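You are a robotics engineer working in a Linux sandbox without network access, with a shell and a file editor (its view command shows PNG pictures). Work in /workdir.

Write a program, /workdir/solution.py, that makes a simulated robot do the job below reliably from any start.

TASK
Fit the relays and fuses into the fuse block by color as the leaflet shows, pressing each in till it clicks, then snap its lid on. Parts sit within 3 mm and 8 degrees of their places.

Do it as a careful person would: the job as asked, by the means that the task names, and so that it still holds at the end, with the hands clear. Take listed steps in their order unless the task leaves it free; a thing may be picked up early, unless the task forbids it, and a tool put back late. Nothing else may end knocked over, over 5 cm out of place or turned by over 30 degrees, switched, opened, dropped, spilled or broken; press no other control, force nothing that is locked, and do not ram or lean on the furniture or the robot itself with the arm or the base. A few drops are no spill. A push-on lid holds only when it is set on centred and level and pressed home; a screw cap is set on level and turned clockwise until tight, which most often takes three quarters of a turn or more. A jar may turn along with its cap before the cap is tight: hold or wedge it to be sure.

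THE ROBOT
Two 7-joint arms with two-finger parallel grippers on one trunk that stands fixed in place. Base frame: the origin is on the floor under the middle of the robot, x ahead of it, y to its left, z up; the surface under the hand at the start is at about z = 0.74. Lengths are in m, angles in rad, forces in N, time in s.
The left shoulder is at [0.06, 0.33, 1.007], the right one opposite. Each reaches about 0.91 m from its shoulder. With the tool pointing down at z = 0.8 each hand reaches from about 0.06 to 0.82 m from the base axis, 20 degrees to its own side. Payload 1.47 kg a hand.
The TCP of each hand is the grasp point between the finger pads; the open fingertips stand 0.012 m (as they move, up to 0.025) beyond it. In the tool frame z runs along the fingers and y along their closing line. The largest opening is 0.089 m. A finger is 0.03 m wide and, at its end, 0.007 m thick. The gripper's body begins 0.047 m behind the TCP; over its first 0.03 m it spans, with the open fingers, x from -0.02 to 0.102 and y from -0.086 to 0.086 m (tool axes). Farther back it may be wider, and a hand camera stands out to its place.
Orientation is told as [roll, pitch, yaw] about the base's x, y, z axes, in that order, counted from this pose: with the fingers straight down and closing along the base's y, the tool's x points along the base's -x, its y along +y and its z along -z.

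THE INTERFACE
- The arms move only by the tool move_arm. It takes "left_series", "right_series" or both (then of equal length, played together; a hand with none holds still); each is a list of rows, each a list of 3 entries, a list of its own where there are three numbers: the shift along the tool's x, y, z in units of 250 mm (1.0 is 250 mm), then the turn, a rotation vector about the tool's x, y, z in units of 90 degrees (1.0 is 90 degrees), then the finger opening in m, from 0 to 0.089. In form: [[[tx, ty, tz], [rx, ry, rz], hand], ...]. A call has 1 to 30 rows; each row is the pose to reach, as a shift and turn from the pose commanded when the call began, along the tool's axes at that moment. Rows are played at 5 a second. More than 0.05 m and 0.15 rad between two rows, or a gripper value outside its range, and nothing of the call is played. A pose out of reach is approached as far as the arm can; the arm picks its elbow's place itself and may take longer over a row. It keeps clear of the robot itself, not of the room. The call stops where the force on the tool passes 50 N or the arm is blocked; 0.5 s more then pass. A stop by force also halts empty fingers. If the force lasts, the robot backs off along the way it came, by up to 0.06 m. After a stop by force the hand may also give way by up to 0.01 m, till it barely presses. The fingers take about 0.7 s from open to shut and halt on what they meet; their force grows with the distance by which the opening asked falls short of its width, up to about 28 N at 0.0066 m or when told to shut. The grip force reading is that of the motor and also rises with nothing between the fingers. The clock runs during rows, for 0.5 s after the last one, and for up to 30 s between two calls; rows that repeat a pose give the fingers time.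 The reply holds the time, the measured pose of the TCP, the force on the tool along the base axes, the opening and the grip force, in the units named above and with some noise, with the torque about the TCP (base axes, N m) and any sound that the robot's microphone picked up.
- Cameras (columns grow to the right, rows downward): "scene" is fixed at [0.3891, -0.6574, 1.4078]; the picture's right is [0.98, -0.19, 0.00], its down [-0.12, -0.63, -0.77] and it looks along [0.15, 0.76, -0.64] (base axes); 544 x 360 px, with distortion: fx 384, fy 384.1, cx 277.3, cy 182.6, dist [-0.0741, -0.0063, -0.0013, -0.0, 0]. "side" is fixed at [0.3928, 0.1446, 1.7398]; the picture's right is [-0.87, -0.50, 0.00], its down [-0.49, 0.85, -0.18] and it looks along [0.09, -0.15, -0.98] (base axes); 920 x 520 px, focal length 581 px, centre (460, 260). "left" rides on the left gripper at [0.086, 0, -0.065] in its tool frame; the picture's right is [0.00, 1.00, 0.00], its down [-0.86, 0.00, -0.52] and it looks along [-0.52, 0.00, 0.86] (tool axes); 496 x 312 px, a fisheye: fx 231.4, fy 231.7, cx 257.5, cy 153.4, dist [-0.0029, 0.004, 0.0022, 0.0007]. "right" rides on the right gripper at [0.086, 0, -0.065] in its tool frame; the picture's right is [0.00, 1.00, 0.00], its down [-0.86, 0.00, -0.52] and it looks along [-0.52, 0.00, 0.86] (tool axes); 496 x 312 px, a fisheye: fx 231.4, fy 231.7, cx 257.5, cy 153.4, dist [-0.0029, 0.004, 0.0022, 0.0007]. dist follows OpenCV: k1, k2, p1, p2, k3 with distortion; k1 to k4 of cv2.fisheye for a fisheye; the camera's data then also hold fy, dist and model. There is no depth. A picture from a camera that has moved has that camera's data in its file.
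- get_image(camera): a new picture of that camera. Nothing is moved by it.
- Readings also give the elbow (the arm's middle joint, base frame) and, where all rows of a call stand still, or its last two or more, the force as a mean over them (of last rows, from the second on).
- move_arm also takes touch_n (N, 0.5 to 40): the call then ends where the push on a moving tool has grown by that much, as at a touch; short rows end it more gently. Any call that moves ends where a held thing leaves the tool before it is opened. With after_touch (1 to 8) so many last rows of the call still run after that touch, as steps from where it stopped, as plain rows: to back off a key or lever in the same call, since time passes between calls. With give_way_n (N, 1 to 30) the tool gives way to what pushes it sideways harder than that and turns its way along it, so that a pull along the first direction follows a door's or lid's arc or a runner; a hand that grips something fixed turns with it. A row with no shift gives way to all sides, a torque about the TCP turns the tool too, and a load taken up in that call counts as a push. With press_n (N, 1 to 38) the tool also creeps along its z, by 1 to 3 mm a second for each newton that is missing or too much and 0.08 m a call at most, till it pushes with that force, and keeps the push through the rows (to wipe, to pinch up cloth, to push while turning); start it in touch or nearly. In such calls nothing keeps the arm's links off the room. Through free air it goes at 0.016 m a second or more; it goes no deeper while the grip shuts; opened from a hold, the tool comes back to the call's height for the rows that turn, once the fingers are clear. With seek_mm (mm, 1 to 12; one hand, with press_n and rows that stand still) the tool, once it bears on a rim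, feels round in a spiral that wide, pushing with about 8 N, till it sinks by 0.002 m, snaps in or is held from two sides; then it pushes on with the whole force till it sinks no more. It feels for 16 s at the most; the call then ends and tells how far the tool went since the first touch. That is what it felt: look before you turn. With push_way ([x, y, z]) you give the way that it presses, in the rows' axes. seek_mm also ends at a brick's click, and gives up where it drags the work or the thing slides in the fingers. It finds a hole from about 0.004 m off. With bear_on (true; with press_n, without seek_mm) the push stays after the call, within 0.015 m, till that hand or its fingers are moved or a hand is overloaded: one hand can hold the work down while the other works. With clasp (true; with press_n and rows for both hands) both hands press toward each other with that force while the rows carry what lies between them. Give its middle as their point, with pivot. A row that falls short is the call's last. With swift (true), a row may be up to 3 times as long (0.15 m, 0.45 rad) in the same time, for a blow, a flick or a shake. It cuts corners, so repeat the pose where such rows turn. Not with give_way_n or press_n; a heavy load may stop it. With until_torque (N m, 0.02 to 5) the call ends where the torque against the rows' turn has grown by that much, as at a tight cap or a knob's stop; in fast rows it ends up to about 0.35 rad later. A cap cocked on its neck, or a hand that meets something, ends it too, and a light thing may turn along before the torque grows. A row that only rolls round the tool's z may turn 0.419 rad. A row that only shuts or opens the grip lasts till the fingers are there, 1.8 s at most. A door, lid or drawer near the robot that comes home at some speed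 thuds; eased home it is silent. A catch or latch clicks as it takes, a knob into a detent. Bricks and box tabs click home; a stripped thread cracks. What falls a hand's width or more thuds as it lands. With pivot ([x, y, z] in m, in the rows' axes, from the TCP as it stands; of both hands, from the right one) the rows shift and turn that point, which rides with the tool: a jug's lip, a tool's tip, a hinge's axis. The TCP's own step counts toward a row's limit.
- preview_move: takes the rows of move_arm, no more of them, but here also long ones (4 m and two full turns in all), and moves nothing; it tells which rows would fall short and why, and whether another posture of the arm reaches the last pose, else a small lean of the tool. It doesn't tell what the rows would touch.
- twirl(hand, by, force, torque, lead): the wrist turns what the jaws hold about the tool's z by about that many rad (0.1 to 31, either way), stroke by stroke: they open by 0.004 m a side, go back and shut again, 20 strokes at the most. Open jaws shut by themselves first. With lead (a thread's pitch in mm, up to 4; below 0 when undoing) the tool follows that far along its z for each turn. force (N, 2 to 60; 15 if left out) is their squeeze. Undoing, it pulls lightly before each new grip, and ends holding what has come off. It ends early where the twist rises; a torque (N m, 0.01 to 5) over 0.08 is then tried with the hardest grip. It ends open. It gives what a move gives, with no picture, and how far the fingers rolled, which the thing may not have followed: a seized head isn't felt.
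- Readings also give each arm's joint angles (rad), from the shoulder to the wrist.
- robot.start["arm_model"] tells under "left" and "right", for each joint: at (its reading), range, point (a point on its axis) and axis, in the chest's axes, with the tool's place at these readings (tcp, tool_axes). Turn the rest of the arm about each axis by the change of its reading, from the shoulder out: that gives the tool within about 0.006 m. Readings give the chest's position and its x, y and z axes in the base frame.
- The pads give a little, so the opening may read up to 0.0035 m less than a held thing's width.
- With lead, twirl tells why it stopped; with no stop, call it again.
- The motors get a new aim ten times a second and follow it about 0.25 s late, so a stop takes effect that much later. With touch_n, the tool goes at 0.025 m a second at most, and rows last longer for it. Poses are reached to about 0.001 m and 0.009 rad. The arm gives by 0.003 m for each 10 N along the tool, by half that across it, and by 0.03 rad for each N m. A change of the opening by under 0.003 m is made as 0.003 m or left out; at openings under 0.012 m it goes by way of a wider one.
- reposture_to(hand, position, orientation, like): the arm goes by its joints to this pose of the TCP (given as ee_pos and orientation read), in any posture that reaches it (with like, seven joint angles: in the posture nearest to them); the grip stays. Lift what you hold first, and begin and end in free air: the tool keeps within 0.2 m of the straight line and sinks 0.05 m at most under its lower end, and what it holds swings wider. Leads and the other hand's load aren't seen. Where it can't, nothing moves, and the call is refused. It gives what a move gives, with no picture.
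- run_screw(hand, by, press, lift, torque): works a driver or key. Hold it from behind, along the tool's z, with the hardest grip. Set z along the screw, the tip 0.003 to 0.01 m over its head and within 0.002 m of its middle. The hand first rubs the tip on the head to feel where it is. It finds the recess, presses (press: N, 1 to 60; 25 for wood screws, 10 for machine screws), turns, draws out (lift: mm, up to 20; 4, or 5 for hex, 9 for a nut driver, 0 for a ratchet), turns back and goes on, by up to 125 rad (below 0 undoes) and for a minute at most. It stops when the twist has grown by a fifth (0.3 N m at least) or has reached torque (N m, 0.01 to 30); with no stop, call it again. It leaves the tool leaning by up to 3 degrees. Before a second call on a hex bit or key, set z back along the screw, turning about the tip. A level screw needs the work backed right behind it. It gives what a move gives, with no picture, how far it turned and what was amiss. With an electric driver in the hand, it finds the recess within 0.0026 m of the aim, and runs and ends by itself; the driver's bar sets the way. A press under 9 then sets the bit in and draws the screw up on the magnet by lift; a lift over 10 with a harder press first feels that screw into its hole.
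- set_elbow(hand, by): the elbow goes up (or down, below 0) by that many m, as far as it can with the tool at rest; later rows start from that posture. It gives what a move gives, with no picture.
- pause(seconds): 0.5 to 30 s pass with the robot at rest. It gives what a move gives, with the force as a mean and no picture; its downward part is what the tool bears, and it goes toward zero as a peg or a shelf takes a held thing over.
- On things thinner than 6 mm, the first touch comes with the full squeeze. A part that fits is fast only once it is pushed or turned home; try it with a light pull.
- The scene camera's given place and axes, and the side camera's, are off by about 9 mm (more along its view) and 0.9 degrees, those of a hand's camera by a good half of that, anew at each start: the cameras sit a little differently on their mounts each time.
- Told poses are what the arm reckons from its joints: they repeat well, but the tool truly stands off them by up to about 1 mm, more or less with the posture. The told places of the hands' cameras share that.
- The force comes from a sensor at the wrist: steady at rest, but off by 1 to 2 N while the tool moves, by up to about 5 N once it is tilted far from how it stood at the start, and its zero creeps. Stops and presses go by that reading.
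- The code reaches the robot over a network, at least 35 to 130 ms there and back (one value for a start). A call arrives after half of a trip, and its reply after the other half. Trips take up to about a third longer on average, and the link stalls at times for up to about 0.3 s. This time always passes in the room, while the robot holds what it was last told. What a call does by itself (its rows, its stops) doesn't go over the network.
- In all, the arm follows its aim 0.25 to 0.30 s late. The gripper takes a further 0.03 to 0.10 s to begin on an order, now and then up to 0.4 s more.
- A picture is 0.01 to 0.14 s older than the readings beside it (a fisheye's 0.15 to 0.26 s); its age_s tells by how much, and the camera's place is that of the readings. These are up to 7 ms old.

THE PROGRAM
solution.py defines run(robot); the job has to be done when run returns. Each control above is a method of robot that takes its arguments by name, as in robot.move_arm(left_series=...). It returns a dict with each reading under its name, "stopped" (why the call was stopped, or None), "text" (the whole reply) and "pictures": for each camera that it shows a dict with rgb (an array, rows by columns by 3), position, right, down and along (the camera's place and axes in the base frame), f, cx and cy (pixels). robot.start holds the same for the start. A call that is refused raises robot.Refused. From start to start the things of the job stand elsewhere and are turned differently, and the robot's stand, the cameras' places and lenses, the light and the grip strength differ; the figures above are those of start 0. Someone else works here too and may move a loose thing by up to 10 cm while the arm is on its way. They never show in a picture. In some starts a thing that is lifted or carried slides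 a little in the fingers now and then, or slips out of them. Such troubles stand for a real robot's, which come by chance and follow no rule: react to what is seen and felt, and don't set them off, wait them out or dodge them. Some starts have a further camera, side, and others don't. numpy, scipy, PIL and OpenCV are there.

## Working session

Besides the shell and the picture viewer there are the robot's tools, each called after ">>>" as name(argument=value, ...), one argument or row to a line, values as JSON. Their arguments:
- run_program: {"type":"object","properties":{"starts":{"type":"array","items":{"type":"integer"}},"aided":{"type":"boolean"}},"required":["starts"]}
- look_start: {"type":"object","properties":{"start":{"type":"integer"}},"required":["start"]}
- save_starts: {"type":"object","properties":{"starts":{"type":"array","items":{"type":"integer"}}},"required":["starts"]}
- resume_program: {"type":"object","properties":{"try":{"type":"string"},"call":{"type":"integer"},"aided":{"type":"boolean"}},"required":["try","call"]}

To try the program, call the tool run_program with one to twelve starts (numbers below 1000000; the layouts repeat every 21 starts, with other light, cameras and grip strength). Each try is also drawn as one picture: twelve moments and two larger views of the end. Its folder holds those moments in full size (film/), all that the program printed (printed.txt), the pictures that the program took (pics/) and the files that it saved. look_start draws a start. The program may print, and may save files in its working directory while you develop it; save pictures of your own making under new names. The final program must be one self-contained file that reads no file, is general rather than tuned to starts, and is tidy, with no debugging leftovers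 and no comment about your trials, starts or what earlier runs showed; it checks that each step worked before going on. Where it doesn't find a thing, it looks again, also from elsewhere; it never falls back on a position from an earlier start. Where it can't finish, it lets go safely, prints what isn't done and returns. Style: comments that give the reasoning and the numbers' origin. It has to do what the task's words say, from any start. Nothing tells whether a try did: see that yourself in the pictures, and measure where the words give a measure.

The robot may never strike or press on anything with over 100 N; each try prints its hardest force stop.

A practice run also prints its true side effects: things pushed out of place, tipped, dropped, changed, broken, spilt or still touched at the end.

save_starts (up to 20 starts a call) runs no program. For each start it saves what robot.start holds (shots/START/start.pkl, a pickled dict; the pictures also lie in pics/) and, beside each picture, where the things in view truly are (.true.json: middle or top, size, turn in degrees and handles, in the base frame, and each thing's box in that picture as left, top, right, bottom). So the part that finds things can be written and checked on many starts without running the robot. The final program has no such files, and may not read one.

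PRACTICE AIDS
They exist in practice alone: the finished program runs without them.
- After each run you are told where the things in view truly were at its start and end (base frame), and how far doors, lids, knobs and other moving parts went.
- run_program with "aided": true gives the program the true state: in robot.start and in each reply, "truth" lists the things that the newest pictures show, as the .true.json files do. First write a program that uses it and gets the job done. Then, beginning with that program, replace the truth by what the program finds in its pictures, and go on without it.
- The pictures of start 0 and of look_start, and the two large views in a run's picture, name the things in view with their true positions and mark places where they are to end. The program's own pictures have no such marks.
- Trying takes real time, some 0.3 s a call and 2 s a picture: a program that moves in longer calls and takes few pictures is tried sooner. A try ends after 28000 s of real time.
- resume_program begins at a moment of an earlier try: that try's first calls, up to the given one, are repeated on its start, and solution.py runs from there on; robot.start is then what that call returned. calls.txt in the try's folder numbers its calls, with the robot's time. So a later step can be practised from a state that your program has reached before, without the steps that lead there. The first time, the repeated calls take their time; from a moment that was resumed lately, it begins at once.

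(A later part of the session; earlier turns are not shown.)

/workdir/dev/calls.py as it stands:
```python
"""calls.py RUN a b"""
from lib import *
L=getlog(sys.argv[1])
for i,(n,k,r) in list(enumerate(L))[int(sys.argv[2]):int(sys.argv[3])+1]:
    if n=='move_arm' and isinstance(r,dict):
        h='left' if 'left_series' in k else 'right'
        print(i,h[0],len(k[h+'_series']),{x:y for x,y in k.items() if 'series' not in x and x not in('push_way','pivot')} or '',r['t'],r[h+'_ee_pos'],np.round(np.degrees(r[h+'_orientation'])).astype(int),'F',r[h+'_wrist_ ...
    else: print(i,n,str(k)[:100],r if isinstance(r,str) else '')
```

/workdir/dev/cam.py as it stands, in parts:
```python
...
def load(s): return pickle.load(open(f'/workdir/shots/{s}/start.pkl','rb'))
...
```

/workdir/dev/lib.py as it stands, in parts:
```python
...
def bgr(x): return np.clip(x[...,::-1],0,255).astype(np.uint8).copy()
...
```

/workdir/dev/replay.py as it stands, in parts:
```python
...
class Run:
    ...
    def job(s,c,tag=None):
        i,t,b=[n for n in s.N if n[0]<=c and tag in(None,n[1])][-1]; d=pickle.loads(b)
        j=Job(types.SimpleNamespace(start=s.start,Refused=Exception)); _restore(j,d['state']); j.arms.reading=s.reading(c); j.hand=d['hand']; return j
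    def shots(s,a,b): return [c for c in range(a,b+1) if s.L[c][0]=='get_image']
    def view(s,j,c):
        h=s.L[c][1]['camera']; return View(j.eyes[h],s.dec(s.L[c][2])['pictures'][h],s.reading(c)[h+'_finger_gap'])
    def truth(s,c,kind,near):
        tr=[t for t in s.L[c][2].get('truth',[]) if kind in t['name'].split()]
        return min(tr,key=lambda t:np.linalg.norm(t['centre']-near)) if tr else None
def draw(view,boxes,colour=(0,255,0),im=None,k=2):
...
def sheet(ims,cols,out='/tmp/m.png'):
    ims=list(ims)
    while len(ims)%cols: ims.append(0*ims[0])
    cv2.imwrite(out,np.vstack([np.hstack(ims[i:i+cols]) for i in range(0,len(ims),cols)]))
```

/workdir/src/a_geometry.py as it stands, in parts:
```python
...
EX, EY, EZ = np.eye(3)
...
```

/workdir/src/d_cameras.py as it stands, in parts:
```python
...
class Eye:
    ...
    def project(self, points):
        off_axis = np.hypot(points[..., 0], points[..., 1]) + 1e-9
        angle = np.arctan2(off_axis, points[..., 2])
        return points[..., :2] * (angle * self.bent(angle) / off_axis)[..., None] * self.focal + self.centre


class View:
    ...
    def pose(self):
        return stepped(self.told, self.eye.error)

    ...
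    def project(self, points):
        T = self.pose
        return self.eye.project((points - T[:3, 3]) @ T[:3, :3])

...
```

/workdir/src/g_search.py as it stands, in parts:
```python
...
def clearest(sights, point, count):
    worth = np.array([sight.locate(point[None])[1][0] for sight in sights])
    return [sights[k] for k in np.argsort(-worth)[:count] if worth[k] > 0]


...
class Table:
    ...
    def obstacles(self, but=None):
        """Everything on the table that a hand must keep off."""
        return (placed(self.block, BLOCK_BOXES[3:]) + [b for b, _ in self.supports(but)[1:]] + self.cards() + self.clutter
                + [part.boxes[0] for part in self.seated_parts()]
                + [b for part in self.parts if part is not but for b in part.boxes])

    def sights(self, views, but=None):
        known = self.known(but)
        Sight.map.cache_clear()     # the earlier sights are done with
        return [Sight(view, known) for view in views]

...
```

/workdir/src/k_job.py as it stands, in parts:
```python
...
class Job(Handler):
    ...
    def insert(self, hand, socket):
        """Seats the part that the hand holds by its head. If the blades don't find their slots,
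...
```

>>> run_program(
  starts=[30,43,45,47,49,52,53,57],
  aided=true,
)

```text
start 30: the program ran to its end; ended at 1380 s after 863 calls; force stops 0; side effects: none; picture: runs/032_start30/film.png
truly, at the start (base frame, m): red fuse middle [0.597, 0.256, 0.744], turned 33.0 degrees; yellow fuse middle [0.372, 0.059, 0.744], turned -145.0 degrees; blue fuse middle [0.731, 0.14, 0.744], turned -117.0 degrees; green fuse middle [0.498, 0.121, 0.744], turned -114.0 degrees; brown fuse middle [0.405, 0.236, 0.744], turned -106.0 degrees; orange fuse middle [0.598, 0.119, 0.744], turned -72.0 degrees; white fuse middle [0.673, 0.185, 0.762], turned 0.0 degrees; black relay middle [0.614, -0.137, 0.754], turned 90.0 degrees; grey relay middle [0.565, -0.164, 0.754], turned -147.0 degrees; black relay middle [0.43, -0.013, 0.754], turned 96.0 degrees; purple relay middle [0.734, -0.17, 0.748], turned -12.0 degrees; teal relay middle [0.66, -0.308, 0.748], turned -24.0 degrees; fuse block lid middle [0.7, -0.02, 0.767], turned -90.0 degrees
truly, at the end (base frame, m): red fuse middle [0.511, 0.064, 0.776], turned 90.0 degrees; yellow fuse middle [0.511, 0.036, 0.775], turned 90.0 degrees; blue fuse middle [0.511, 0.008, 0.775], turned 90.0 degrees; green fuse middle [0.511, -0.02, 0.775], turned 90.0 degrees; brown fuse middle [0.511, -0.048, 0.775], turned 90.0 degrees; orange fuse middle [0.511, -0.076, 0.775], turned 90.0 degrees; white fuse middle [0.511, -0.104, 0.775], turned 90.0 degrees; black relay middle [0.565, 0.062, 0.777], turned -90.0 degrees; grey relay middle [0.565, 0.016, 0.777], turned -90.0 degrees; black relay middle [0.391, -0.005, 0.758], turned 175.0 degrees; purple relay middle [0.565, -0.072, 0.777], turned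 90.0 degrees; teal relay middle [0.565, -0.108, 0.777], turned -90.0 degrees; fuse block lid middle [0.7, -0.02, 0.767], turned -90.0 degrees; decoy wing middle [0.466, 0.55, 0.759], turned 180.0 degrees; spacer sleeve middle [0.503, -0.44, 0.751], turned -90.0 degrees; main gear middle [0.503, -0.515, 0.744], turned -90.0 degrees
 182 TROUBLE black part it slipped out of the right hand 
 213 TROUBLE black part something lies where it was to be put down 
 321 TROUBLE black part the fingers can't get at it 
 862 TROUBLE black part the fingers can't get at it 
 863 RESULT ['the black part is not fitted', 'the lid is not on'] 1380.4

start 43: the program ran to its end; ended at 1680 s after 1017 calls; force stops 0; side effects: none; picture: runs/032_start43/film.png
truly, at the start (base frame, m): red fuse middle [0.697, 0.196, 0.744], turned 168.0 degrees; yellow fuse middle [0.404, 0.098, 0.744], turned 19.0 degrees; blue fuse middle [0.755, 0.189, 0.744], turned 65.0 degrees; green fuse middle [0.524, 0.164, 0.748], turned 151.0 degrees; brown fuse middle [0.312, 0.131, 0.744], turned -169.0 degrees; orange fuse middle [0.613, 0.127, 0.744], turned -62.0 degrees; white fuse middle [0.639, 0.188, 0.744], turned -102.0 degrees; black relay middle [0.612, -0.275, 0.754], turned 87.0 degrees; grey relay middle [0.47, -0.249, 0.754], turned -162.0 degrees; black relay middle [0.343, -0.165, 0.754], turned 43.0 degrees; purple relay middle [0.757, -0.263, 0.748], turned 2.0 degrees; teal relay middle [0.633, -0.211, 0.748], turned 6.0 degrees; fuse block lid middle [0.7, 0.03, 0.767], turned -90.0 degrees; spacer sleeve middle [0.503, -0.39, 0.751], turned -90.0 degrees; carbon drag washer middle [0.58, -0.393, 0.761], turned -90.0 degrees
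truly, at the end (base frame, m): red fuse middle [0.511, 0.114, 0.776], turned -90.0 degrees; yellow fuse middle [0.511, 0.086, 0.775], turned 90.0 degrees; blue fuse middle [0.511, 0.058, 0.776], turned 90.0 degrees; green fuse middle [0.511, 0.03, 0.775], turned -90.0 degrees; brown fuse middle [0.511, 0.002, 0.775], turned 90.0 degrees; orange fuse middle [0.511, -0.026, 0.775], turned -90.0 degrees; white fuse middle [0.511, -0.054, 0.776], turned 90.0 degrees; black relay middle [0.565, 0.02, 0.777], turned -90.0 degrees; grey relay middle [0.565, 0.066, 0.777], turned 90.0 degrees; black relay middle [0.565, 0.112, 0.777], turned 90.0 degrees; purple relay middle [0.565, -0.022, 0.777], turned -90.0 degrees; fuse block lid middle [0.54, 0.03, 0.791], turned -90.0 degrees; spacer sleeve middle [0.503, -0.39, 0.751], turned -90.0 degrees; main gear middle [0.503, -0.465, 0.744], turned -90.0 degrees; decoy wing middle [0.466, 0.6, 0.759], turned -180.0 degrees; steel drag washer middle [0.58, -0.457, 0.761], turned -90.0 degrees
 189 TROUBLE black part it slipped out of the left hand 
 268 TROUBLE black part the fingers got no proper hold 
 715 TROUBLE red part it slipped out of the left hand 
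1017 RESULT [] 1679.5

start 45: the program ran to its end; ended at 1343 s after 855 calls; force stops 0; side effects: none; picture: runs/032_start45/film.png
truly, at the start (base frame, m): red fuse middle [0.52, 0.206, 0.744], turned 139.0 degrees; yellow fuse middle [0.341, 0.034, 0.744], turned -171.0 degrees; blue fuse middle [0.727, 0.082, 0.744], turned 8.0 degrees; green fuse middle [0.486, 0.091, 0.744], turned 171.0 degrees; brown fuse middle [0.425, -0.084, 0.744], turned -41.0 degrees; orange fuse middle [0.604, 0.082, 0.744], turned -134.0 degrees; white fuse middle [0.676, 0.18, 0.744], turned -79.0 degrees; black relay middle [0.597, -0.356, 0.754], turned -100.0 degrees; grey relay middle [0.568, -0.233, 0.754], turned -43.0 degrees; black relay middle [0.369, -0.234, 0.754], turned 75.0 degrees; purple relay middle [0.665, -0.351, 0.748], turned -29.0 degrees; teal relay middle [0.654, -0.238, 0.748], turned -2.0 degrees; fuse block lid middle [0.68, -0.08, 0.767], turned -85.0 degrees; spacer sleeve middle [0.503, -0.49, 0.751], turned -90.0 degrees; carbon drag washer middle [0.58, -0.493, 0.761], turned -90.0 degrees; decoy wing middle [0.466, 0.5, 0.759], turned -180.0 degrees
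truly, at the end (base frame, m): red fuse middle [0.511, 0.014, 0.775], turned -90.0 degrees; yellow fuse middle [0.511, -0.014, 0.775], turned 90.0 degrees; blue fuse middle [0.511, -0.042, 0.775], turned -90.0 degrees; green fuse middle [0.511, -0.07, 0.775], turned -90.0 degrees; brown fuse middle [0.511, -0.098, 0.775], turned -90.0 degrees; orange fuse middle [0.511, -0.126, 0.775], turned 90.0 degrees; white fuse middle [0.511, -0.154, 0.775], turned 90.0 degrees; black relay middle [0.565, -0.08, 0.777], turned -90.0 degrees; grey relay middle [0.565, -0.034, 0.777], turned -90.0 degrees; black relay middle [0.565, 0.012, 0.777], turned -90.0 degrees; purple relay middle [0.565, -0.122, 0.777], turned -90.0 degrees; teal relay middle [0.565, -0.158, 0.777], turned -90.0 degrees; fuse block lid middle [0.54, -0.07, 0.791], turned -90.0 degrees; decoy wing middle [0.466, 0.5, 0.759], turned -180.0 degrees; spacer sleeve middle [0.503, -0.49, 0.751], turned -90.0 degrees; main gear middle [0.503, -0.565, 0.744], turned -90.0 degrees
 855 RESULT [] 1343.0

start 47: the program ran to its end; ended at 4349 s after 2500 calls; force stops 1, the hardest at 51 N; side effects: big relay1 on the floor; picture: runs/032_start47/film.png
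truly, at the start (base frame, m): red fuse middle [0.683, 0.201, 0.744], turned 137.0 degrees; yellow fuse middle [0.404, 0.099, 0.744], turned 85.0 degrees; blue fuse middle [0.756, 0.093, 0.744], turned -132.0 degrees; green fuse middle [0.447, -0.04, 0.744], turned 35.0 degrees; brown fuse middle [0.409, 0.169, 0.744], turned 162.0 degrees; orange fuse middle [0.546, 0.21, 0.744], turned 88.0 degrees; white fuse middle [0.788, 0.18, 0.744], turned 93.0 degrees; black relay middle [0.651, -0.275, 0.764], turned 0.0 degrees; grey relay middle [0.535, -0.275, 0.764], turned 0.0 degrees; black relay middle [0.396, -0.11, 0.754], turned 23.0 degrees; purple relay middle [0.739, -0.222, 0.748], turned 54.0 degrees; teal relay middle [0.599, -0.222, 0.748], turned 49.0 degrees; fuse block lid middle [0.669, -0.063, 0.767], turned -90.0 degrees; spacer sleeve middle [0.503, -0.49, 0.751], turned -90.0 degrees; carbon drag washer middle [0.58, -0.493, 0.761], turned -90.0 degrees
truly, at the end (base frame, m): 
 118 TROUBLE grey part it slipped out of the right hand 
 223 TROUBLE grey part it is nowhere to be seen 
 317 TROUBLE grey part it is nowhere to be seen 
2448 TROUBLE black part it is nowhere to be seen 
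2500 RESULT ['the black part is not fitted', 'the lid is not on'] 4349.3

start 49: the program ran to its end; ended at 1460 s after 911 calls; force stops 0; side effects: none; picture: runs/032_start49/film.png
truly, at the start (base frame, m): red fuse middle [0.622, 0.16, 0.744], turned -136.0 degrees; yellow fuse middle [0.464, -0.01, 0.744], turned 148.0 degrees; blue fuse middle [0.744, 0.025, 0.744], turned -30.0 degrees; green fuse middle [0.594, 0.046, 0.744], turned 17.0 degrees; brown fuse middle [0.503, 0.124, 0.744], turned -13.0 degrees; orange fuse middle [0.677, 0.017, 0.744], turned -166.0 degrees; white fuse middle [0.768, 0.148, 0.744], turned 171.0 degrees; black relay middle [0.596, -0.411, 0.754], turned -170.0 degrees; grey relay middle [0.585, -0.325, 0.764], turned 0.0 degrees; black relay middle [0.476, -0.256, 0.754], turned 62.0 degrees; purple relay middle [0.747, -0.408, 0.748], turned 23.0 degrees; teal relay middle [0.54, -0.252, 0.748], turned 132.0 degrees; fuse block lid middle [0.727, -0.161, 0.767], turned -93.0 degrees; decoy wing middle [0.516, 0.45, 0.759], turned -180.0 degrees; spacer sleeve middle [0.553, -0.54, 0.751], turned -90.0 degrees
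truly, at the end (base frame, m): red fuse middle [0.561, -0.036, 0.775], turned 90.0 degrees; yellow fuse middle [0.561, -0.064, 0.775], turned -90.0 degrees; blue fuse middle [0.561, -0.092, 0.775], turned -90.0 degrees; green fuse middle [0.561, -0.12, 0.776], turned 90.0 degrees; brown fuse middle [0.561, -0.148, 0.775], turned 90.0 degrees; orange fuse middle [0.561, -0.176, 0.775], turned 90.0 degrees; white fuse middle [0.561, -0.204, 0.775], turned 90.0 degrees; black relay middle [0.615, -0.13, 0.777], turned 90.0 degrees; grey relay middle [0.615, -0.084, 0.777], turned 90.0 degrees; black relay middle [0.615, -0.038, 0.777], turned -90.0 degrees; purple relay middle [0.615, -0.172, 0.777], turned 90.0 degrees; teal relay middle [0.615, -0.208, 0.777], turned 90.0 degrees; fuse block lid middle [0.59, -0.12, 0.791], turned -90.0 degrees; decoy wing middle [0.516, 0.45, 0.759], turned -180.0 degrees; spacer sleeve middle [0.553, -0.54, 0.751], turned -90.0 degrees; main gear middle [0.553, -0.615, 0.744], turned -90.0 degrees
 911 RESULT [] 1459.8

start 52: the program ran to its end; ended at 1291 s after 797 calls; force stops 0; side effects: none; picture: runs/032_start52/film.png
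truly, at the start (base frame, m): red fuse middle [0.633, 0.285, 0.762], turned 0.0 degrees; yellow fuse middle [0.574, 0.355, 0.744], turned -129.0 degrees; blue fuse middle [0.749, 0.33, 0.744], turned -104.0 degrees; green fuse middle [0.477, 0.226, 0.744], turned -127.0 degrees; brown fuse middle [0.46, 0.327, 0.744], turned -165.0 degrees; orange fuse middle [0.593, 0.285, 0.762], turned 0.0 degrees; white fuse middle [0.707, 0.329, 0.744], turned -125.0 degrees; black relay middle [0.656, -0.059, 0.754], turned -135.0 degrees; grey relay middle [0.451, -0.003, 0.754], turned -153.0 degrees; black relay middle [0.371, 0.015, 0.754], turned 153.0 degrees; purple relay middle [0.825, -0.18, 0.748], turned 148.0 degrees; teal relay middle [0.639, -0.178, 0.748], turned 55.0 degrees; fuse block lid middle [0.691, 0.1, 0.767], turned -90.0 degrees; decoy wing middle [0.466, 0.65, 0.759], turned -180.0 degrees; spacer sleeve middle [0.503, -0.34, 0.751], turned -90.0 degrees
truly, at the end (base frame, m): red fuse middle [0.511, 0.164, 0.775], turned 90.0 degrees; yellow fuse middle [0.511, 0.136, 0.775], turned 90.0 degrees; blue fuse middle [0.511, 0.108, 0.775], turned 90.0 degrees; green fuse middle [0.511, 0.08, 0.775], turned -90.0 degrees; brown fuse middle [0.511, 0.052, 0.775], turned -90.0 degrees; orange fuse middle [0.511, 0.024, 0.775], turned 90.0 degrees; white fuse middle [0.511, -0.004, 0.775], turned 90.0 degrees; black relay middle [0.565, 0.07, 0.777], turned 90.0 degrees; grey relay middle [0.565, 0.116, 0.777], turned -90.0 degrees; black relay middle [0.565, 0.162, 0.777], turned 90.0 degrees; purple relay middle [0.825, -0.18, 0.748], turned 148.0 degrees; teal relay middle [0.565, -0.008, 0.777], turned 90.0 degrees; fuse block lid middle [0.691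, 0.1, 0.767], turned -90.0 degrees; main gear middle [0.503, -0.415, 0.744], turned -90.0 degrees; spacer sleeve middle [0.503, -0.34, 0.751], turned -90.0 degrees; steel drag washer middle [0.58, -0.407, 0.761], turned -90.0 degrees
 289 TROUBLE teal part the fingers got no proper hold 
 391 TROUBLE purple part the fingers can't get at it 
 391 TROUBLE purple part the fingers can't get at it 
 795 TROUBLE purple part the fingers can't get at it 
 797 RESULT ['the purple part is not fitted', 'the lid is not on'] 1290.5

start 53: the program ran to its end; ended at 1168 s after 759 calls; force stops 0; side effects: none; picture: runs/032_start53/film.png
truly, at the start (base frame, m): red fuse middle [0.683, 0.185, 0.762], turned 0.0 degrees; yellow fuse middle [0.449, 0.09, 0.744], turned -125.0 degrees; blue fuse middle [0.724, 0.122, 0.744], turned 38.0 degrees; green fuse middle [0.603, 0.185, 0.762], turned 0.0 degrees; brown fuse middle [0.464, -0.011, 0.744], turned 29.0 degrees; orange fuse middle [0.623, 0.143, 0.744], turned 175.0 degrees; white fuse middle [0.659, 0.128, 0.744], turned 1.0 degrees; black relay middle [0.695, -0.281, 0.754], turned -58.0 degrees; grey relay middle [0.47, -0.119, 0.754], turned 145.0 degrees; black relay middle [0.421, -0.274, 0.754], turned -144.0 degrees; purple relay middle [0.688, -0.369, 0.748], turned 89.0 degrees; teal relay middle [0.622, -0.32, 0.748], turned -14.0 degrees; fuse block lid middle [0.728, -0.052, 0.767], turned -93.0 degrees; spacer sleeve middle [0.553, -0.44, 0.751], turned -90.0 degrees; decoy wing middle [0.516, 0.55, 0.759], turned -180.0 degrees; carbon drag washer middle [0.63, -0.443, 0.761], turned -90.0 degrees
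truly, at the end (base frame, m): red fuse middle [0.561, 0.064, 0.775], turned 90.0 degrees; yellow fuse middle [0.561, 0.036, 0.775], turned 90.0 degrees; blue fuse middle [0.561, 0.008, 0.775], turned 90.0 degrees; green fuse middle [0.561, -0.02, 0.775], turned 90.0 degrees; brown fuse middle [0.561, -0.048, 0.775], turned -90.0 degrees; orange fuse middle [0.561, -0.076, 0.775], turned 90.0 degrees; white fuse middle [0.561, -0.104, 0.775], turned 90.0 degrees; black relay middle [0.615, -0.03, 0.777], turned -90.0 degrees; grey relay middle [0.615, 0.016, 0.777], turned -90.0 degrees; black relay middle [0.615, 0.062, 0.777], turned -90.0 degrees; purple relay middle [0.615, -0.072, 0.777], turned -90.0 degrees; teal relay middle [0.615, -0.108, 0.777], turned -90.0 degrees; fuse block lid middle [0.59, -0.02, 0.791], turned -90.0 degrees; decoy wing middle [0.516, 0.55, 0.759], turned -180.0 degrees; spacer sleeve middle [0.553, -0.44, 0.751], turned -90.0 degrees; main gear middle [0.553, -0.515, 0.744], turned -90.0 degrees
 759 RESULT [] 1167.8

start 57: the program ran to its end; ended at 1258 s after 809 calls; force stops 0; side effects: none; picture: runs/032_start57/film.png
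truly, at the start (base frame, m): red fuse middle [0.749, 0.027, 0.744], turned 96.0 degrees; yellow fuse middle [0.502, 0.041, 0.744], turned -67.0 degrees; blue fuse middle [0.801, 0.107, 0.744], turned -130.0 degrees; green fuse middle [0.603, 0.085, 0.762], turned 0.0 degrees; brown fuse middle [0.461, -0.151, 0.744], turned 151.0 degrees; orange fuse middle [0.678, 0.023, 0.744], turned -41.0 degrees; white fuse middle [0.73, 0.148, 0.744], turned 143.0 degrees; black relay middle [0.62, -0.463, 0.754], turned 141.0 degrees; grey relay middle [0.49, -0.247, 0.754], turned 97.0 degrees; black relay middle [0.414, -0.364, 0.754], turned -138.0 degrees; purple relay middle [0.745, -0.426, 0.748], turned -64.0 degrees; teal relay middle [0.595, -0.408, 0.748], turned -174.0 degrees; fuse block lid middle [0.761, -0.149, 0.767], turned 89.0 degrees; decoy wing middle [0.516, 0.45, 0.759], turned -180.0 degrees
truly, at the end (base frame, m): red fuse middle [0.561, -0.036, 0.775], turned 90.0 degrees; yellow fuse middle [0.561, -0.064, 0.775], turned 90.0 degrees; blue fuse middle [0.822, 0.119, 0.744], turned -131.0 degrees; green fuse middle [0.561, -0.12, 0.775], turned 90.0 degrees; brown fuse middle [0.561, -0.148, 0.775], turned -90.0 degrees; orange fuse middle [0.561, -0.176, 0.775], turned 90.0 degrees; white fuse middle [0.561, -0.204, 0.775], turned 90.0 degrees; black relay middle [0.615, -0.13, 0.777], turned 90.0 degrees; grey relay middle [0.615, -0.084, 0.777], turned -90.0 degrees; black relay middle [0.615, -0.038, 0.777], turned -90.0 degrees; purple relay middle [0.615, -0.172, 0.777], turned 90.0 degrees; teal relay middle [0.615, -0.208, 0.777], turned 90.0 degrees; fuse block lid middle [0.761, -0.149, 0.767], turned 89.0 degrees; decoy wing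 middle [0.516, 0.45, 0.759], turned -180.0 degrees; spacer sleeve middle [0.553, -0.54, 0.751], turned -90.0 degrees; main gear middle [0.553, -0.615, 0.744], turned -90.0 degrees
 527 TROUBLE blue part the fingers can't get at it 
 527 TROUBLE blue part the fingers can't get at it 
 527 TROUBLE blue part the fingers can't get at it 
 808 TROUBLE blue part the fingers can't get at it 
 809 RESULT ['the blue part is not fitted', 'the lid is not on'] 1257.6
```

```bash
cd /workdir; export OMP_NUM_THREADS=1 OPENBLAS_NUM_THREADS=1; ls -la runs/032_start47/log.pkl; python - <<'E'
import pickle
p='/workdir/runs/032_start47/log.pkl'
L=pickle.load(open(p,'rb')); pickle.dump(L[:420],open(p,'wb'))
E
sed -n 1,30p runs/032_start47/debug.txt | cut -c1-150; python dev/calls.py 032_start47 100 121 | cut -c1-250; grep -v "confirm\|refit" runs/032_start47/debug.txt | grep -n "black\|grey" | cut -c1-130 | head -40
```

```text
-rw-r--r-- 1 agent agent 139850823 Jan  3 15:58 runs/032_start47/log.pkl
  32 calibrate left 8 85 0.23 [538.6 -70.  770.2]
  82 calibrate right 8 94 0.17 [540.4 -70.4 770.1]
 102    lid 0.62 [ 0.668 -0.064  0.74 ]
 102    found green 1.39 [ 0.441 -0.044  0.745] False [0. 1. 0.]
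 102    found teal 1.19 [ 0.594 -0.227  0.748] False [0. 1. 0.]
 102    found red 1.08 [0.685 0.196 0.745] False [0. 1. 0.]
 102    found blue 1.07 [0.758 0.097 0.745] False [0. 1. 0.]
 102    found orange 1.04 [0.545 0.203 0.745] False [0. 1. 0.]
 102    found yellow 1.03 [0.402 0.093 0.745] False [0. 1. 0.]
 102    found brown 1.02 [0.413 0.167 0.745] False [0. 1. 0.]
 102    found purple 1.00 [ 0.735 -0.228  0.748] False [0. 1. 0.]
 102    found black 0.98 [ 0.651 -0.275  0.77 ] True [0. 0. 1.]
 102    found black 0.87 [ 0.39  -0.112  0.754] False [0. 1. 0.]
 102    found white 0.79 [0.787 0.173 0.745] False [0. 1. 0.]
 102    found grey 0.77 [ 0.534 -0.275  0.77 ] True [0. 0. 1.]
 102 grey fit right room 7.0 worth 8.9 t 145.0
 106    confirm grey 0.77 0.22 [0.7 0. ]
 113    take right fit short 0.8 [-0.3  0.2  0.2]
 115    gap 28.1 of 28.0 [0.2 0.  0. ]
 118 grey part: it slipped out of the right hand
 118 TROUBLE grey part it slipped out of the right hand 
 129    confirm lid 0.72 [ 1.2 -0.3]
 129    confirm green 1.39 1.32 [ 0.9 -0.2]
 170    confirm green 1.39 0.96 [-1.   0.6]
 170    confirm teal 1.19 1.12 [ 0.6 -0.1]
 170    confirm red 1.08 1.21 [ 0.2 -0.2]
 170    confirm yellow 1.03 1.33 [-0.4 -0.7]
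 170    confirm brown 1.02 1.13 [-0.2 -0.2]
 170    confirm purple 1.00 0.92 [-0.6  0.1]
 170    confirm black 0.98 0.84 [ 0.5 -0.6]
100 r 8  144.1 [0.6322, -0.0952, 0.9327] [  0   0 -92] F [-0.1, 0.2, 0.0] g 0.0888 0.1  
101 r 1  145.0 [0.6322, -0.0953, 0.9327] [  0   0 -92] F [-0.1, 0.3, 0.0] g 0.0888 0.0  
102 get_image {'camera': 'right'} 
103 r 14  178.6 [0.5335, -0.2747, 0.8338] [  0   0 180] F [-0.2, -0.1, 0.0] g 0.0414 0.1  
104 set_elbow {'hand': 'right', 'by': 0.1} 
105 r 1  180.4 [0.5338, -0.2744, 0.8339] [   0    0 -180] F [-0.2, 0.0, 0.2] g 0.0414 0.0  
106 get_image {'camera': 'right'} 
107 r 2  181.8 [0.5353, -0.2747, 0.8326] [  0   0 178] F [-0.2, 0.1, 0.1] g 0.0414 0.1  
108 r 2  182.8 [0.5356, -0.2753, 0.8328] [  0   0 178] F [-0.2, 0.1, 0.1] g 0.0414 0.1  
109 r 2  183.9 [0.5354, -0.2751, 0.8328] [  0   0 179] F [-0.2, 0.2, 0.0] g 0.0414 0.0  
110 r 6 {'touch_n': 4.0} 186.3 [0.5351, -0.2756, 0.7928] [  0   0 178] F [-0.2, 0.3, -0.1] g 0.0414 0.1  
111 r 2  187.4 [0.5346, -0.2747, 0.7918] [  0   0 178] F [-0.3, 0.1, -0.1] g 0.0414 0.0  
112 r 2  188.4 [0.536, -0.2752, 0.7928] [  0   0 179] F [-0.3, 0.3, 0.0] g 0.0414 0.1  
113 r 2  189.5 [0.5344, -0.2751, 0.792] [  0   0 178] F [-0.3, 0.2, 0.2] g 0.0414 0.0  
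114 r 3  190.8 [0.5344, -0.2752, 0.793] [  0   0 178] F [-0.1, 0.1, 0.0] g 0.0414 0.1  
115 r 2  192.1 [0.5345, -0.2752, 0.793] [  0   0 178] F [0.2, 0.0, 0.0] g 0.0281 28.2  
116 r 8  194.5 [0.5347, -0.2753, 0.8558] [  0   0 178] F [0.1, 0.3, -0.9] g 0.0281 28.2  
117 r 15  198.2 [0.5655, -0.035, 0.856] [  0   1 -90] F [0.0, 0.1, -0.1] g 0.0 20.6 stopped in row 15 (right hand): the held thing left the tool; the commanded pose is now the measured one 
118 r 3  199.4 [0.5654, -0.0349, 0.8561] [  0   1 -90] F [-0.2, 0.1, -0.2] g 0.0 20.4  
119 r 4  200.9 [0.5672, -0.04, 0.9049] [  0   0 -92] F [-0.5, 0.1, -0.3] g 0.0 20.6  
120 r 1  201.8 [0.5669, -0.0403, 0.9047] [  0   0 -92] F [-0.3, 0.3, -0.1] g 0.0 20.2  
121 get_image {'camera': 'right'} 
12: 102    found black 0.98 [ 0.651 -0.275  0.77 ] True [0. 0. 1.]
13: 102    found black 0.87 [ 0.39  -0.112  0.754] False [0. 1. 0.]
15: 102    found grey 0.77 [ 0.534 -0.275  0.77 ] True [0. 0. 1.]
16: 102 grey fit right room 7.0 worth 8.9 t 145.0
19: 118 grey part: it slipped out of the right hand
20: 118 TROUBLE grey part it slipped out of the right hand 
21: 223 grey part: it is nowhere to be seen
22: 223 TROUBLE grey part it is nowhere to be seen 
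23: 317 grey part: it is nowhere to be seen
24: 317 TROUBLE grey part it is nowhere to be seen 
25: 369 grey move left room 6.9 worth 5.3 t 660.5
26: 467 grey part: it is nowhere to be seen
27: 467 TROUBLE grey part it is nowhere to be seen 
28: 557 grey part: it is nowhere to be seen
29: 557 TROUBLE grey part it is nowhere to be seen 
30: 610 grey move left room 7.0 worth 5.3 t 1099.9
31: 712 grey part: it is nowhere to be seen
32: 712 TROUBLE grey part it is nowhere to be seen 
33: 712 black fit right room 7.0 worth 8.7 t 1275.9
42: 747 black part: it does not go into its socket
43: 747 TROUBLE black part it does not go into its socket 
45: 758 black pass right room 7.0 worth 8.4 t 1362.2
62: 820 black part: it does not go into its socket
63: 820 TROUBLE black part it does not go into its socket 
66: 839 black part: it did not stay where it was put
67: 839 TROUBLE black part it did not stay where it was put 
68: 849    found black 0.51 [ 0.278 -0.118  0.754] False [0. 1. 0.]
69: 929 black part: the right hand was stopped on its way: stopped in row 12 (right hand): the force on the tool passed its limit 
70: 929 TROUBLE black part the right hand was stopped on its way: stopped in row 12 (right hand): the force on the tool passed its
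71: 929 black pass right room 7.0 worth 8.6 t 1681.1
88: 986 black part: it does not go into its socket
89: 986 TROUBLE black part it does not go into its socket 
91: 995 black pass right room 7.0 worth 8.5 t 1806.6
109:1065 black part: it does not go into its socket
110:1065 TROUBLE black part it does not go into its socket 
112:1074 black pass right room 7.0 worth 8.5 t 1943.9
263:1597    found grey 0.75 [0.542 0.01  0.788] False [0.2  0.94 0.27]
411:2142 grey move right room 4.0 worth 5.0 t 3717.8
412:2148 grey move right room 7.0 worth 5.1 t 3726.5
416:2168 grey pass left room 7.0 worth 8.4 t 3765.7
```

```bash
cd /workdir; export OMP_NUM_THREADS=1 OPENBLAS_NUM_THREADS=1; cat > /tmp/a.py <<'E'
import sys; sys.path.insert(0,'/workdir/dev')
from replay import *
r=Run('032_start47'); j=r.job(118); ims=[]
for c in r.shots(118,175):
    v=r.view(j,c); t=r.truth(c,'grey',np.zeros(3))
    if t and not ims: print(t)
    if t:
        P=np.array(t['centre']); u=v.project(P).astype(int); im=cv2.copyMakeBorder(bgr(v.rgb),60,60,60,60,0)[max(u[1],0):max(u[1],0)+120,max(u[0],0):max(u[0],0)+120]
        if im.shape[:2]==(120,120): ims.append(cv2.resize(im,None,fx=2.5,fy=2.5,interpolation=cv2.INTER_CUBIC))
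sheet(ims[:8],4)
E
python /tmp/a.py; grep "refit grey" runs/032_start47/debug.txt | head -12 | cut -c1-130; grep -n "thud" runs/032_start47/debug.txt | head; sed -n '/^2142/,/^2260/p' runs/032_start47/debug.txt | grep -v "confirm\|~truth" | cut -c1-130 | head -40
```

```text
{'name': 'grey relay', 'centre': [0.56, 0.015, 0.79], 'size': [0.028, 0.028, 0.037], 'yaw': -8.0, 'tilt': 127, 'foot_top_z': [0.763, 0.817]}
 177    refit grey ('0.29', array([ 0.5, -0.2,  0. ]), array([0., 0., 1.]), 'black')
 184    refit grey ('0.24', array([-1.2, -4. , -5. ]), array([0., 1., 0.]), 'grey')
 190    refit grey ('0.42', array([ 2.4, -1. , -3.4]), array([0.57, 0.66, 0.49]), 'grey')
 196    refit grey ('0.23', array([-16.4,  -0.4,   0. ]), array([0., 0., 1.]), 'grey')
 204    refit grey ('0.19', array([ 4.7, -3.6, -1.5]), array([ 0.,  0., -1.]), 'grey')
 211    refit grey ('0.18', array([ 6.5, -3.9,  0. ]), array([0., 1., 0.]), 'grey')
 217    refit grey ('0.03', array([-3.5, -2.7,  0. ]), array([0., 1., 0.]), 'grey')
 223    refit grey ('0.07', array([-7.6, -8.9,  0. ]), array([0., 1., 0.]), 'grey')
 269    refit grey ('0.32', array([-18. ,   0.6,   0. ]), array([0., 0., 1.]), 'grey')
 275    refit grey ('0.31', array([ 0.7, -3.9,  0. ]), array([0., 0., 1.]), 'grey')
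 283    refit grey ('0.25', array([ 1.5, -1.8,  0. ]), array([0., 1., 0.]), 'grey')
 289    refit grey ('0.44', array([ 1.9, -0.1,  5.4]), array([-0.59,  0.66,  0.46]), 'black')
624:2239    heard: thud, thud, thud
2142 grey move right room 4.0 worth 5.0 t 3717.8
2148    refit grey ('0.77', array([-0.1, -0.8,  0.6]), array([0.16, 0.93, 0.34]), 'grey')
2148 grey move right room 7.0 worth 5.1 t 3726.5
2157    take right move short 0.3 [-0.7  0.4  1.7]
2158    gap 28.1 of 28.0 [-0.3  0.5  1.5]
2164    down -0.3 [-0.1 -0.1  0. ]
2168    refit grey ('0.92', array([ 0. , -0.1,  0.2]), array([0., 1., 0.]), 'grey')
2168 grey pass left room 7.0 worth 8.4 t 3765.7
2181    take left pass short 0.9 [-1.  -0.6 -0.1]
2183    gap 28.1 of 28.0 [-1.  -0.5  0.3]
2191    measure left 0.29 [ 1.8  0.  -1.4] 3.0 deg
2196    taker short 0.9 at 40.5 [-0.3  0.7  1.7]
2197    gap 28.5 of 28.0 [-0.2  1.6  2.4] [-1.8 -1.2  1. ]
2203    measure right 0.29 [-0.  -0.  -1.6] 0.1 deg
2213       press 9 give_way_n [-0.1  1.3  9.4] [-3.2 -0.3  9.6] 
2214       press 15 give_way_n [-0.9  0.9  5.3] [-0.8  0.7 12.3] 
2215       press 19 pivot [-0.9  0.2  3.4] [-4.6 -2.3 18. ] 
2216       press 23 pivot [-1.   0.1  2.4] [-6.7 -3.2 23.1] 
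2217       press 23 give_way_n [-1.2 -0.1  2.3] [-2.1 -0.4 22.8] 
2218    heard: snap
2218       press 27 pivot [-1.1  0.2 -2.3] [-4.  -1.1 27.9] 
2227 black pass right room 7.0 worth 8.3 t 3860.0
2235    take right pass short 0.3 [0.  0.7 1.2]
2236    gap 28.1 of 28.0 [-0.3  0.2  1.5]
2239    heard: thud, thud, thud
2239 black part: it slipped out of the right hand
2239 TROUBLE black part it slipped out of the right hand 
2300    refit black ('0.11', array([ 3.7, -1.5,  0. ]), array([0., 1., 0.]), 'black')
2308    refit black ('0.05', array([11.8,  0.6,  0. ]), array([0., 1., 0.]), 'black')
2318    refit black ('0.07', array([3. , 3.7, 0. ]), array([0., 1., 0.]), 'black')
2327    refit black ('0.05', array([12.3, -4.5,  0. ]), array([0., 1., 0.]), 'black')
2333    refit black ('-1.00', array([ 0. ,  0. , 12.5]), array([0., 0., 1.]), 'grey')
2338    reposture right [2.314, 0.501, -2.744, 2.377, 0.197, 1.237, -0.538]
2346    refit black ('0.08', array([ 2.3, -4.3,  0. ]), array([0., 1., 0.]), 'black')
2353    refit black ('0.04', array([ 8.4, -3.6,  0. ]), array([0., 1., 0.]), 'black')
2359    refit black ('0.06', array([-4.3,  1.2,  0. ]), array([0., 1., 0.]), 'black')
2359 black part: it is nowhere to be seen
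2359 TROUBLE black part it is nowhere to be seen 
2405    refit black ('0.04', array([6.4, 3. , 0. ]), array([0., 1., 0.]), 'black')
2411    refit black ('0.11', array([-1. ,  6.7,  0. ]), array([0., 1., 0.]), 'black')
```

View /tmp/m.png

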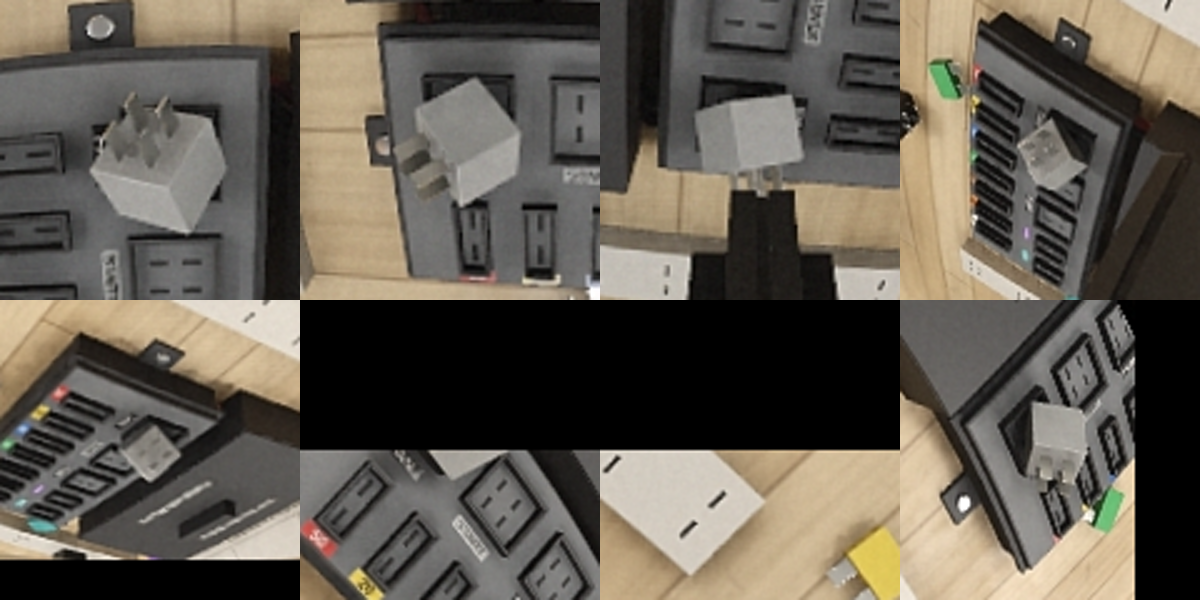

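```bash
cd /workdir; export OMP_NUM_THREADS=1 OPENBLAS_NUM_THREADS=1; sed -n '/^ 820/,/^ 935/p' runs/032_start47/debug.txt | grep -v "confirm\|~truth" | cut -c1-150 | head -16; sed -n '/^2227/,/^2239/p' runs/032_start47/debug.txt | cut -c1-150; grep -n "down\|found black" runs/032_start47/debug.txt | cut -c1-100; echo; sed -n '/^ 17[0-9]/,/^ 321/p' runs/032_start30/debug.txt | grep -v "confirm" | cut -c1-150 | head -50
```

```text
 820 black part: it does not go into its socket
 820 TROUBLE black part it does not go into its socket 
 826    down -5.5 [-0.1  0.   0.2]
 830    refit black ('-0.45', array([0.5, 9.9, 1.4]), array([0., 1., 0.]), 'grey')
 832    reposture left [0.56, -0.66, -0.742, 2.363, -0.436, 1.323, 0.052]
 839    refit black ('-0.40', array([ 0.2,  8.9, 11.9]), array([0., 0., 1.]), 'grey')
 839 black part: it did not stay where it was put
 839 TROUBLE black part it did not stay where it was put 
 849    found black 0.51 [ 0.278 -0.118  0.754] False [0. 1. 0.]
 897    refit grey ('0.24', array([ 4.9, -4.3,  5. ]), array([0., 1., 0.]), 'grey')
 904    refit grey ('0.18', array([-10.2,  -2.1,   0. ]), array([0., 0., 1.]), 'grey')
 912    refit grey ('0.46', array([ 0.6, -0.2,  2.4]), array([0.29, 0.74, 0.61]), 'grey')
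 918    refit grey ('0.17', array([-2.6,  0.1,  0. ]), array([0., 0., 1.]), 'grey')
 925    refit grey ('0.12', array([  4.3, -13.9,   0. ]), array([0., 1., 0.]), 'grey')
 929 black part: the right hand was stopped on its way: stopped in row 12 (right hand): the force on the tool passed its limit at 51 N (the readings a
 929 TROUBLE black part the right hand was stopped on its way: stopped in row 12 (right hand): the force on the tool passed its limit at 51 N (the rea
2227 black pass right room 7.0 worth 8.3 t 3860.0
2230    confirm black 0.78 1.07 [0.6 0.3]
2235    take right pass short 0.3 [0.  0.7 1.2]
2236    gap 28.1 of 28.0 [-0.3  0.2  1.5]
2239    heard: thud, thud, thud
12: 102    found black 0.98 [ 0.651 -0.275  0.77 ] True [0. 0. 1.]
13: 102    found black 0.87 [ 0.39  -0.112  0.754] False [0. 1. 0.]
165: 752    down -4.2 [0.5 1.1 2.8]
187: 826    down -5.5 [-0.1  0.   0.2]
195: 849    found black 0.51 [ 0.278 -0.118  0.754] False [0. 1. 0.]
233: 991    down -0.4 [-0.3 -0.3  0.1]
256:1070    down 2.4 [-0.2 -0.1  0.3]
280:1148    down 0.2 [-0.3  0.   0.3]
321:1270    down 0.0 [-0.3  0.1  0.2]
343:1343    down 0.3 [0.  0.  0.4]
400:1519    down -2.7 [ 0.1 -0.3  0.1]
447:1661    down -0.2 [0.2 0.2 0.1]
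475:1755    down 0.8 [ 0.  -0.6  0.5]
497:1828    down 0.4 [ 0.1 -0.1  1.1]
521:1906    down -3.0 [ 0.   0.  -0.1]
539:1972    down 0.0 [ 0.1 -0.3  0.4]
598:2164    down -0.3 [-0.1 -0.1  0. ]

 177    take right pass short 0.9 [-0.1  0.3  0.1]
 179    gap 28.1 of 28.0 [-0.2  0.4  0.3]
 182 black part: it slipped out of the right hand
 182 TROUBLE black part it slipped out of the right hand 
 191    found black 0.44 [ 0.39  -0.004  0.752] False [ 0.  0. -1.]
 191 black move right room 7.0 worth 5.9 t 316.2
 197    refit black ('0.34', array([1.2, 0.5, 1.5]), array([0., 1., 0.]), 'black')
 197 black move right room 5.9 worth 5.3 t 333.4
 206    take right move short 0.7 [0.  0.2 0.4]
 208    gap 36.7 of 37.0 [-0.1  0.2  0.6]
 213 black part: something lies where it was to be put down
 213 TROUBLE black part something lies where it was to be put down 
 218    down 0.0 [-0.1 -0.1  0.3]
 222    refit black ('0.66', array([0.3, 1.9, 0. ]), array([0., 1., 0.]), 'black')
 222 black pass right room 7.0 worth 8.4 t 373.7
 232    take right pass short 1.6 [-0.2  0.5  0.3]
 234    gap 28.1 of 28.0 [-0.1  0.5  0.3]
 242       ~truth before err(tool) [1.  0.5 1. ] tilt 47 vs 47 yaw -76.0
 242    measure right 0.16 [-1.9  0.   0.6] 2.8 deg
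 242       ~truth after  err(tool) [-0.8  0.5  1.2] tilt 44 vs 47 yaw -76.0
 245    taker short 0.2 at 41.0 [0.3 0.7 0.2]
 246    gap 28.1 of 28.0 [0.4 0.4 0.5] [-0.7  0.6  0.5]
 252       ~truth before err(tool) [-0.6 -0.4 -1.5] tilt 44 vs 47 yaw -76.0
 252    measure left 0.20 [-0.3  0.   0.9] 0.3 deg
 252       ~truth after  err(tool) [-1.  -0.4 -0.6] tilt 44 vs 47 yaw -76.0
 260       ~truth at socket err(tool) [-0.4 -0.3  0.1] tilt 0 vs 2 yaw -90.0
 262       press 9 give_way_n [0.3 0.5 9.3] [0.6 0.5 6.2] 
 263       press 15 give_way_n [-0.2  0.5  4.9] [-0.5  1.2 13.5] 
 264       press 19 pivot [ 0.  -0.6  3.5] [-3.5  1.6 20.2] 
 265    heard: snap
 265       press 23 pivot [-0.2 -0.5 -0.5] [-5.4  2.7 22.1] 
 321    refit black ('0.49', array([0.1, 0.4, 0. ]), array([ 0.,  0., -1.]), 'black')
```

```bash
cd /workdir; export OMP_NUM_THREADS=1 OPENBLAS_NUM_THREADS=1; grep "purple\|teal" runs/032_start52/debug.txt | head -14| cut -c1-150; grep -A3 "blue" runs/032_start57/debug.txt | head -34 | cut -c1-150; cat > /tmp/a.py <<'E'
import sys; sys.path.insert(0,'/workdir/dev')
from replay import *
ims=[]
for name,c,kind in (('032_start30',321,'black'),('032_start52',391,'purple'),('032_start57',527,'blue')):
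    r=Run(name); j=r.job(c); T=j.table
    p=[p for p in T.parts if p.kind==kind][0]; print(name,p.centre,p.pose[:3,:3].round(2).tolist(),T.leaflet[:3,3],len(T.clutter))
    cs=r.shots(1,c); vs=[r.view(j,k) for k in cs]
    S=clearest(T.sights(vs[-24:] if kind!='purple' else vs[10:28]),p.centre+.02*EZ,2)
    for s in S:
        im=draw(s.view,T.obstacles(p),k=2); im=draw(s.view,p.boxes,(255,0,255),im=im,k=2)
        u=(s.view.project(p.centre)*2).astype(int); ims.append(cv2.copyMakeBorder(im,200,200,200,200,0)[u[1]:u[1]+400,u[0]:u[0]+400])
sheet([ims[i] for i in (0,2,4,1,3,5)],3)
E
python /tmp/a.py
```

```text
  96    found teal 1.06 [ 0.636 -0.183  0.748] False [0. 1. 0.]
  96    found purple 0.68 [ 0.83  -0.183  0.748] False [0. 1. 0.]
 254 teal move right room 7.0 worth 5.5 t 414.1
 257    confirm teal 1.06 1.24 [ 0.1 -0.3]
 274    refit teal ('1.24', array([-0.6, -0.3, -0.2]), array([0., 1., 0.]), 'teal')
 274 teal pass left room 7.0 worth 7.8 t 445.4
 278    confirm teal 1.24 1.21 [0.9 0.1]
 289 teal part: the fingers got no proper hold
 289 TROUBLE teal part the fingers got no proper hold 
 299    found teal 1.10 [0.395 0.085 0.748] False [0. 1. 0.]
 340    confirm teal 1.10 1.03 [0.1 0.2]
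 340 teal pass left room 7.0 worth 7.9 t 551.0
 345    confirm teal 1.10 1.21 [-0.2  0.2]
 391 purple part: the fingers can't get at it
  95    found blue 1.05 [0.805 0.112 0.744] False [0. 1. 0.]
  95    found green 1.01 [0.603 0.085 0.768] True [0. 0. 1.]
  95    found teal 0.99 [ 0.601 -0.407  0.748] False [0. 1. 0.]
  95    found grey 0.96 [ 0.491 -0.253  0.754] False [0. 1. 0.]
--
 458 blue drag left room 7.0 worth 0.4 t 727.5
 461    confirm blue 1.05 1.59 [-0.  -0.2]
 466    drag left short 8.7 [0.014 0.014 0.   ]
 469    refit blue ('0.53', array([-11.3, -12.8,   0. ]), array([0., 1., 0.]), 'blue')
 469 blue drag left room 9.1 worth 0.1 t 743.0
 472    confirm blue 0.53 1.68 [-1.1 -2.1]
 477    drag left short 8.4 [0.014 0.014 0.   ]
 480    refit blue ('0.89', array([-12.2, -14.4,   0. ]), array([0., 1., 0.]), 'blue')
 480 blue drag left room 11.4 worth 0.0 t 757.8
 483    confirm blue 0.89 1.62 [-0.2 -0.6]
 488    drag left short 8.7 [0.014 0.014 0.   ]
 491    refit blue ('0.44', array([ -8. , -10.1,   6.5]), array([ 0.,  0., -1.]), 'blue')
 491 blue move left room 7.0 worth 5.2 t 773.1
 497    refit blue ('1.56', array([-4.3, -4.2, -6.5]), array([0., 1., 0.]), 'blue')
 497 blue drag left room 13.6 worth -0.2 t 782.9
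 500    confirm blue 1.56 1.60 [-0.4  0. ]
 503    drag left short 8.8 [0.014 0.014 0.   ]
 506    refit blue ('0.47', array([-11.5,  -9.9,   6.5]), array([ 0.,  0., -1.]), 'blue')
 506 blue move left room 7.0 worth 5.2 t 797.2
 512    refit blue ('1.57', array([-3.5, -3.9, -6.5]), array([0., 1., 0.]), 'blue')
 512 blue drag left room 12.7 worth -0.1 t 807.0
 515    confirm blue 1.57 1.73 [0.3 0.5]
 520    drag left short 7.1 [0.014 0.014 0.   ]
 527    refit blue ('1.71', array([ 2.2, -0.5,  0. ]), array([0., 1., 0.]), 'blue')
 527 blue part: the fingers can't get at it
 527 TROUBLE blue part the fingers can't get at it 
 527 blue part: the fingers can't get at it
 527 TROUBLE blue part the fingers can't get at it 
 527 blue part: the fingers can't get at it
032_start30 [ 0.3902 -0.0039  0.7523] [[0.08, 1.0, 0.0], [1.0, -0.08, -0.0], [0.0, 0.0, -1.0]] [ 0.7852 -0.0345  0.7398] 8
032_start52 [ 0.8301 -0.183   0.7478] [[0.53, -0.0, 0.85], [0.85, 0.0, -0.53], [0.0, 1.0, 0.0]] [0.7904 0.101  0.7398] 5
032_start57 [0.8262 0.124  0.744 ] [[-0.76, -0.0, 0.65], [0.65, -0.0, 0.76], [0.0, 1.0, 0.0]] [ 0.847  -0.1061  0.7395] 7
```

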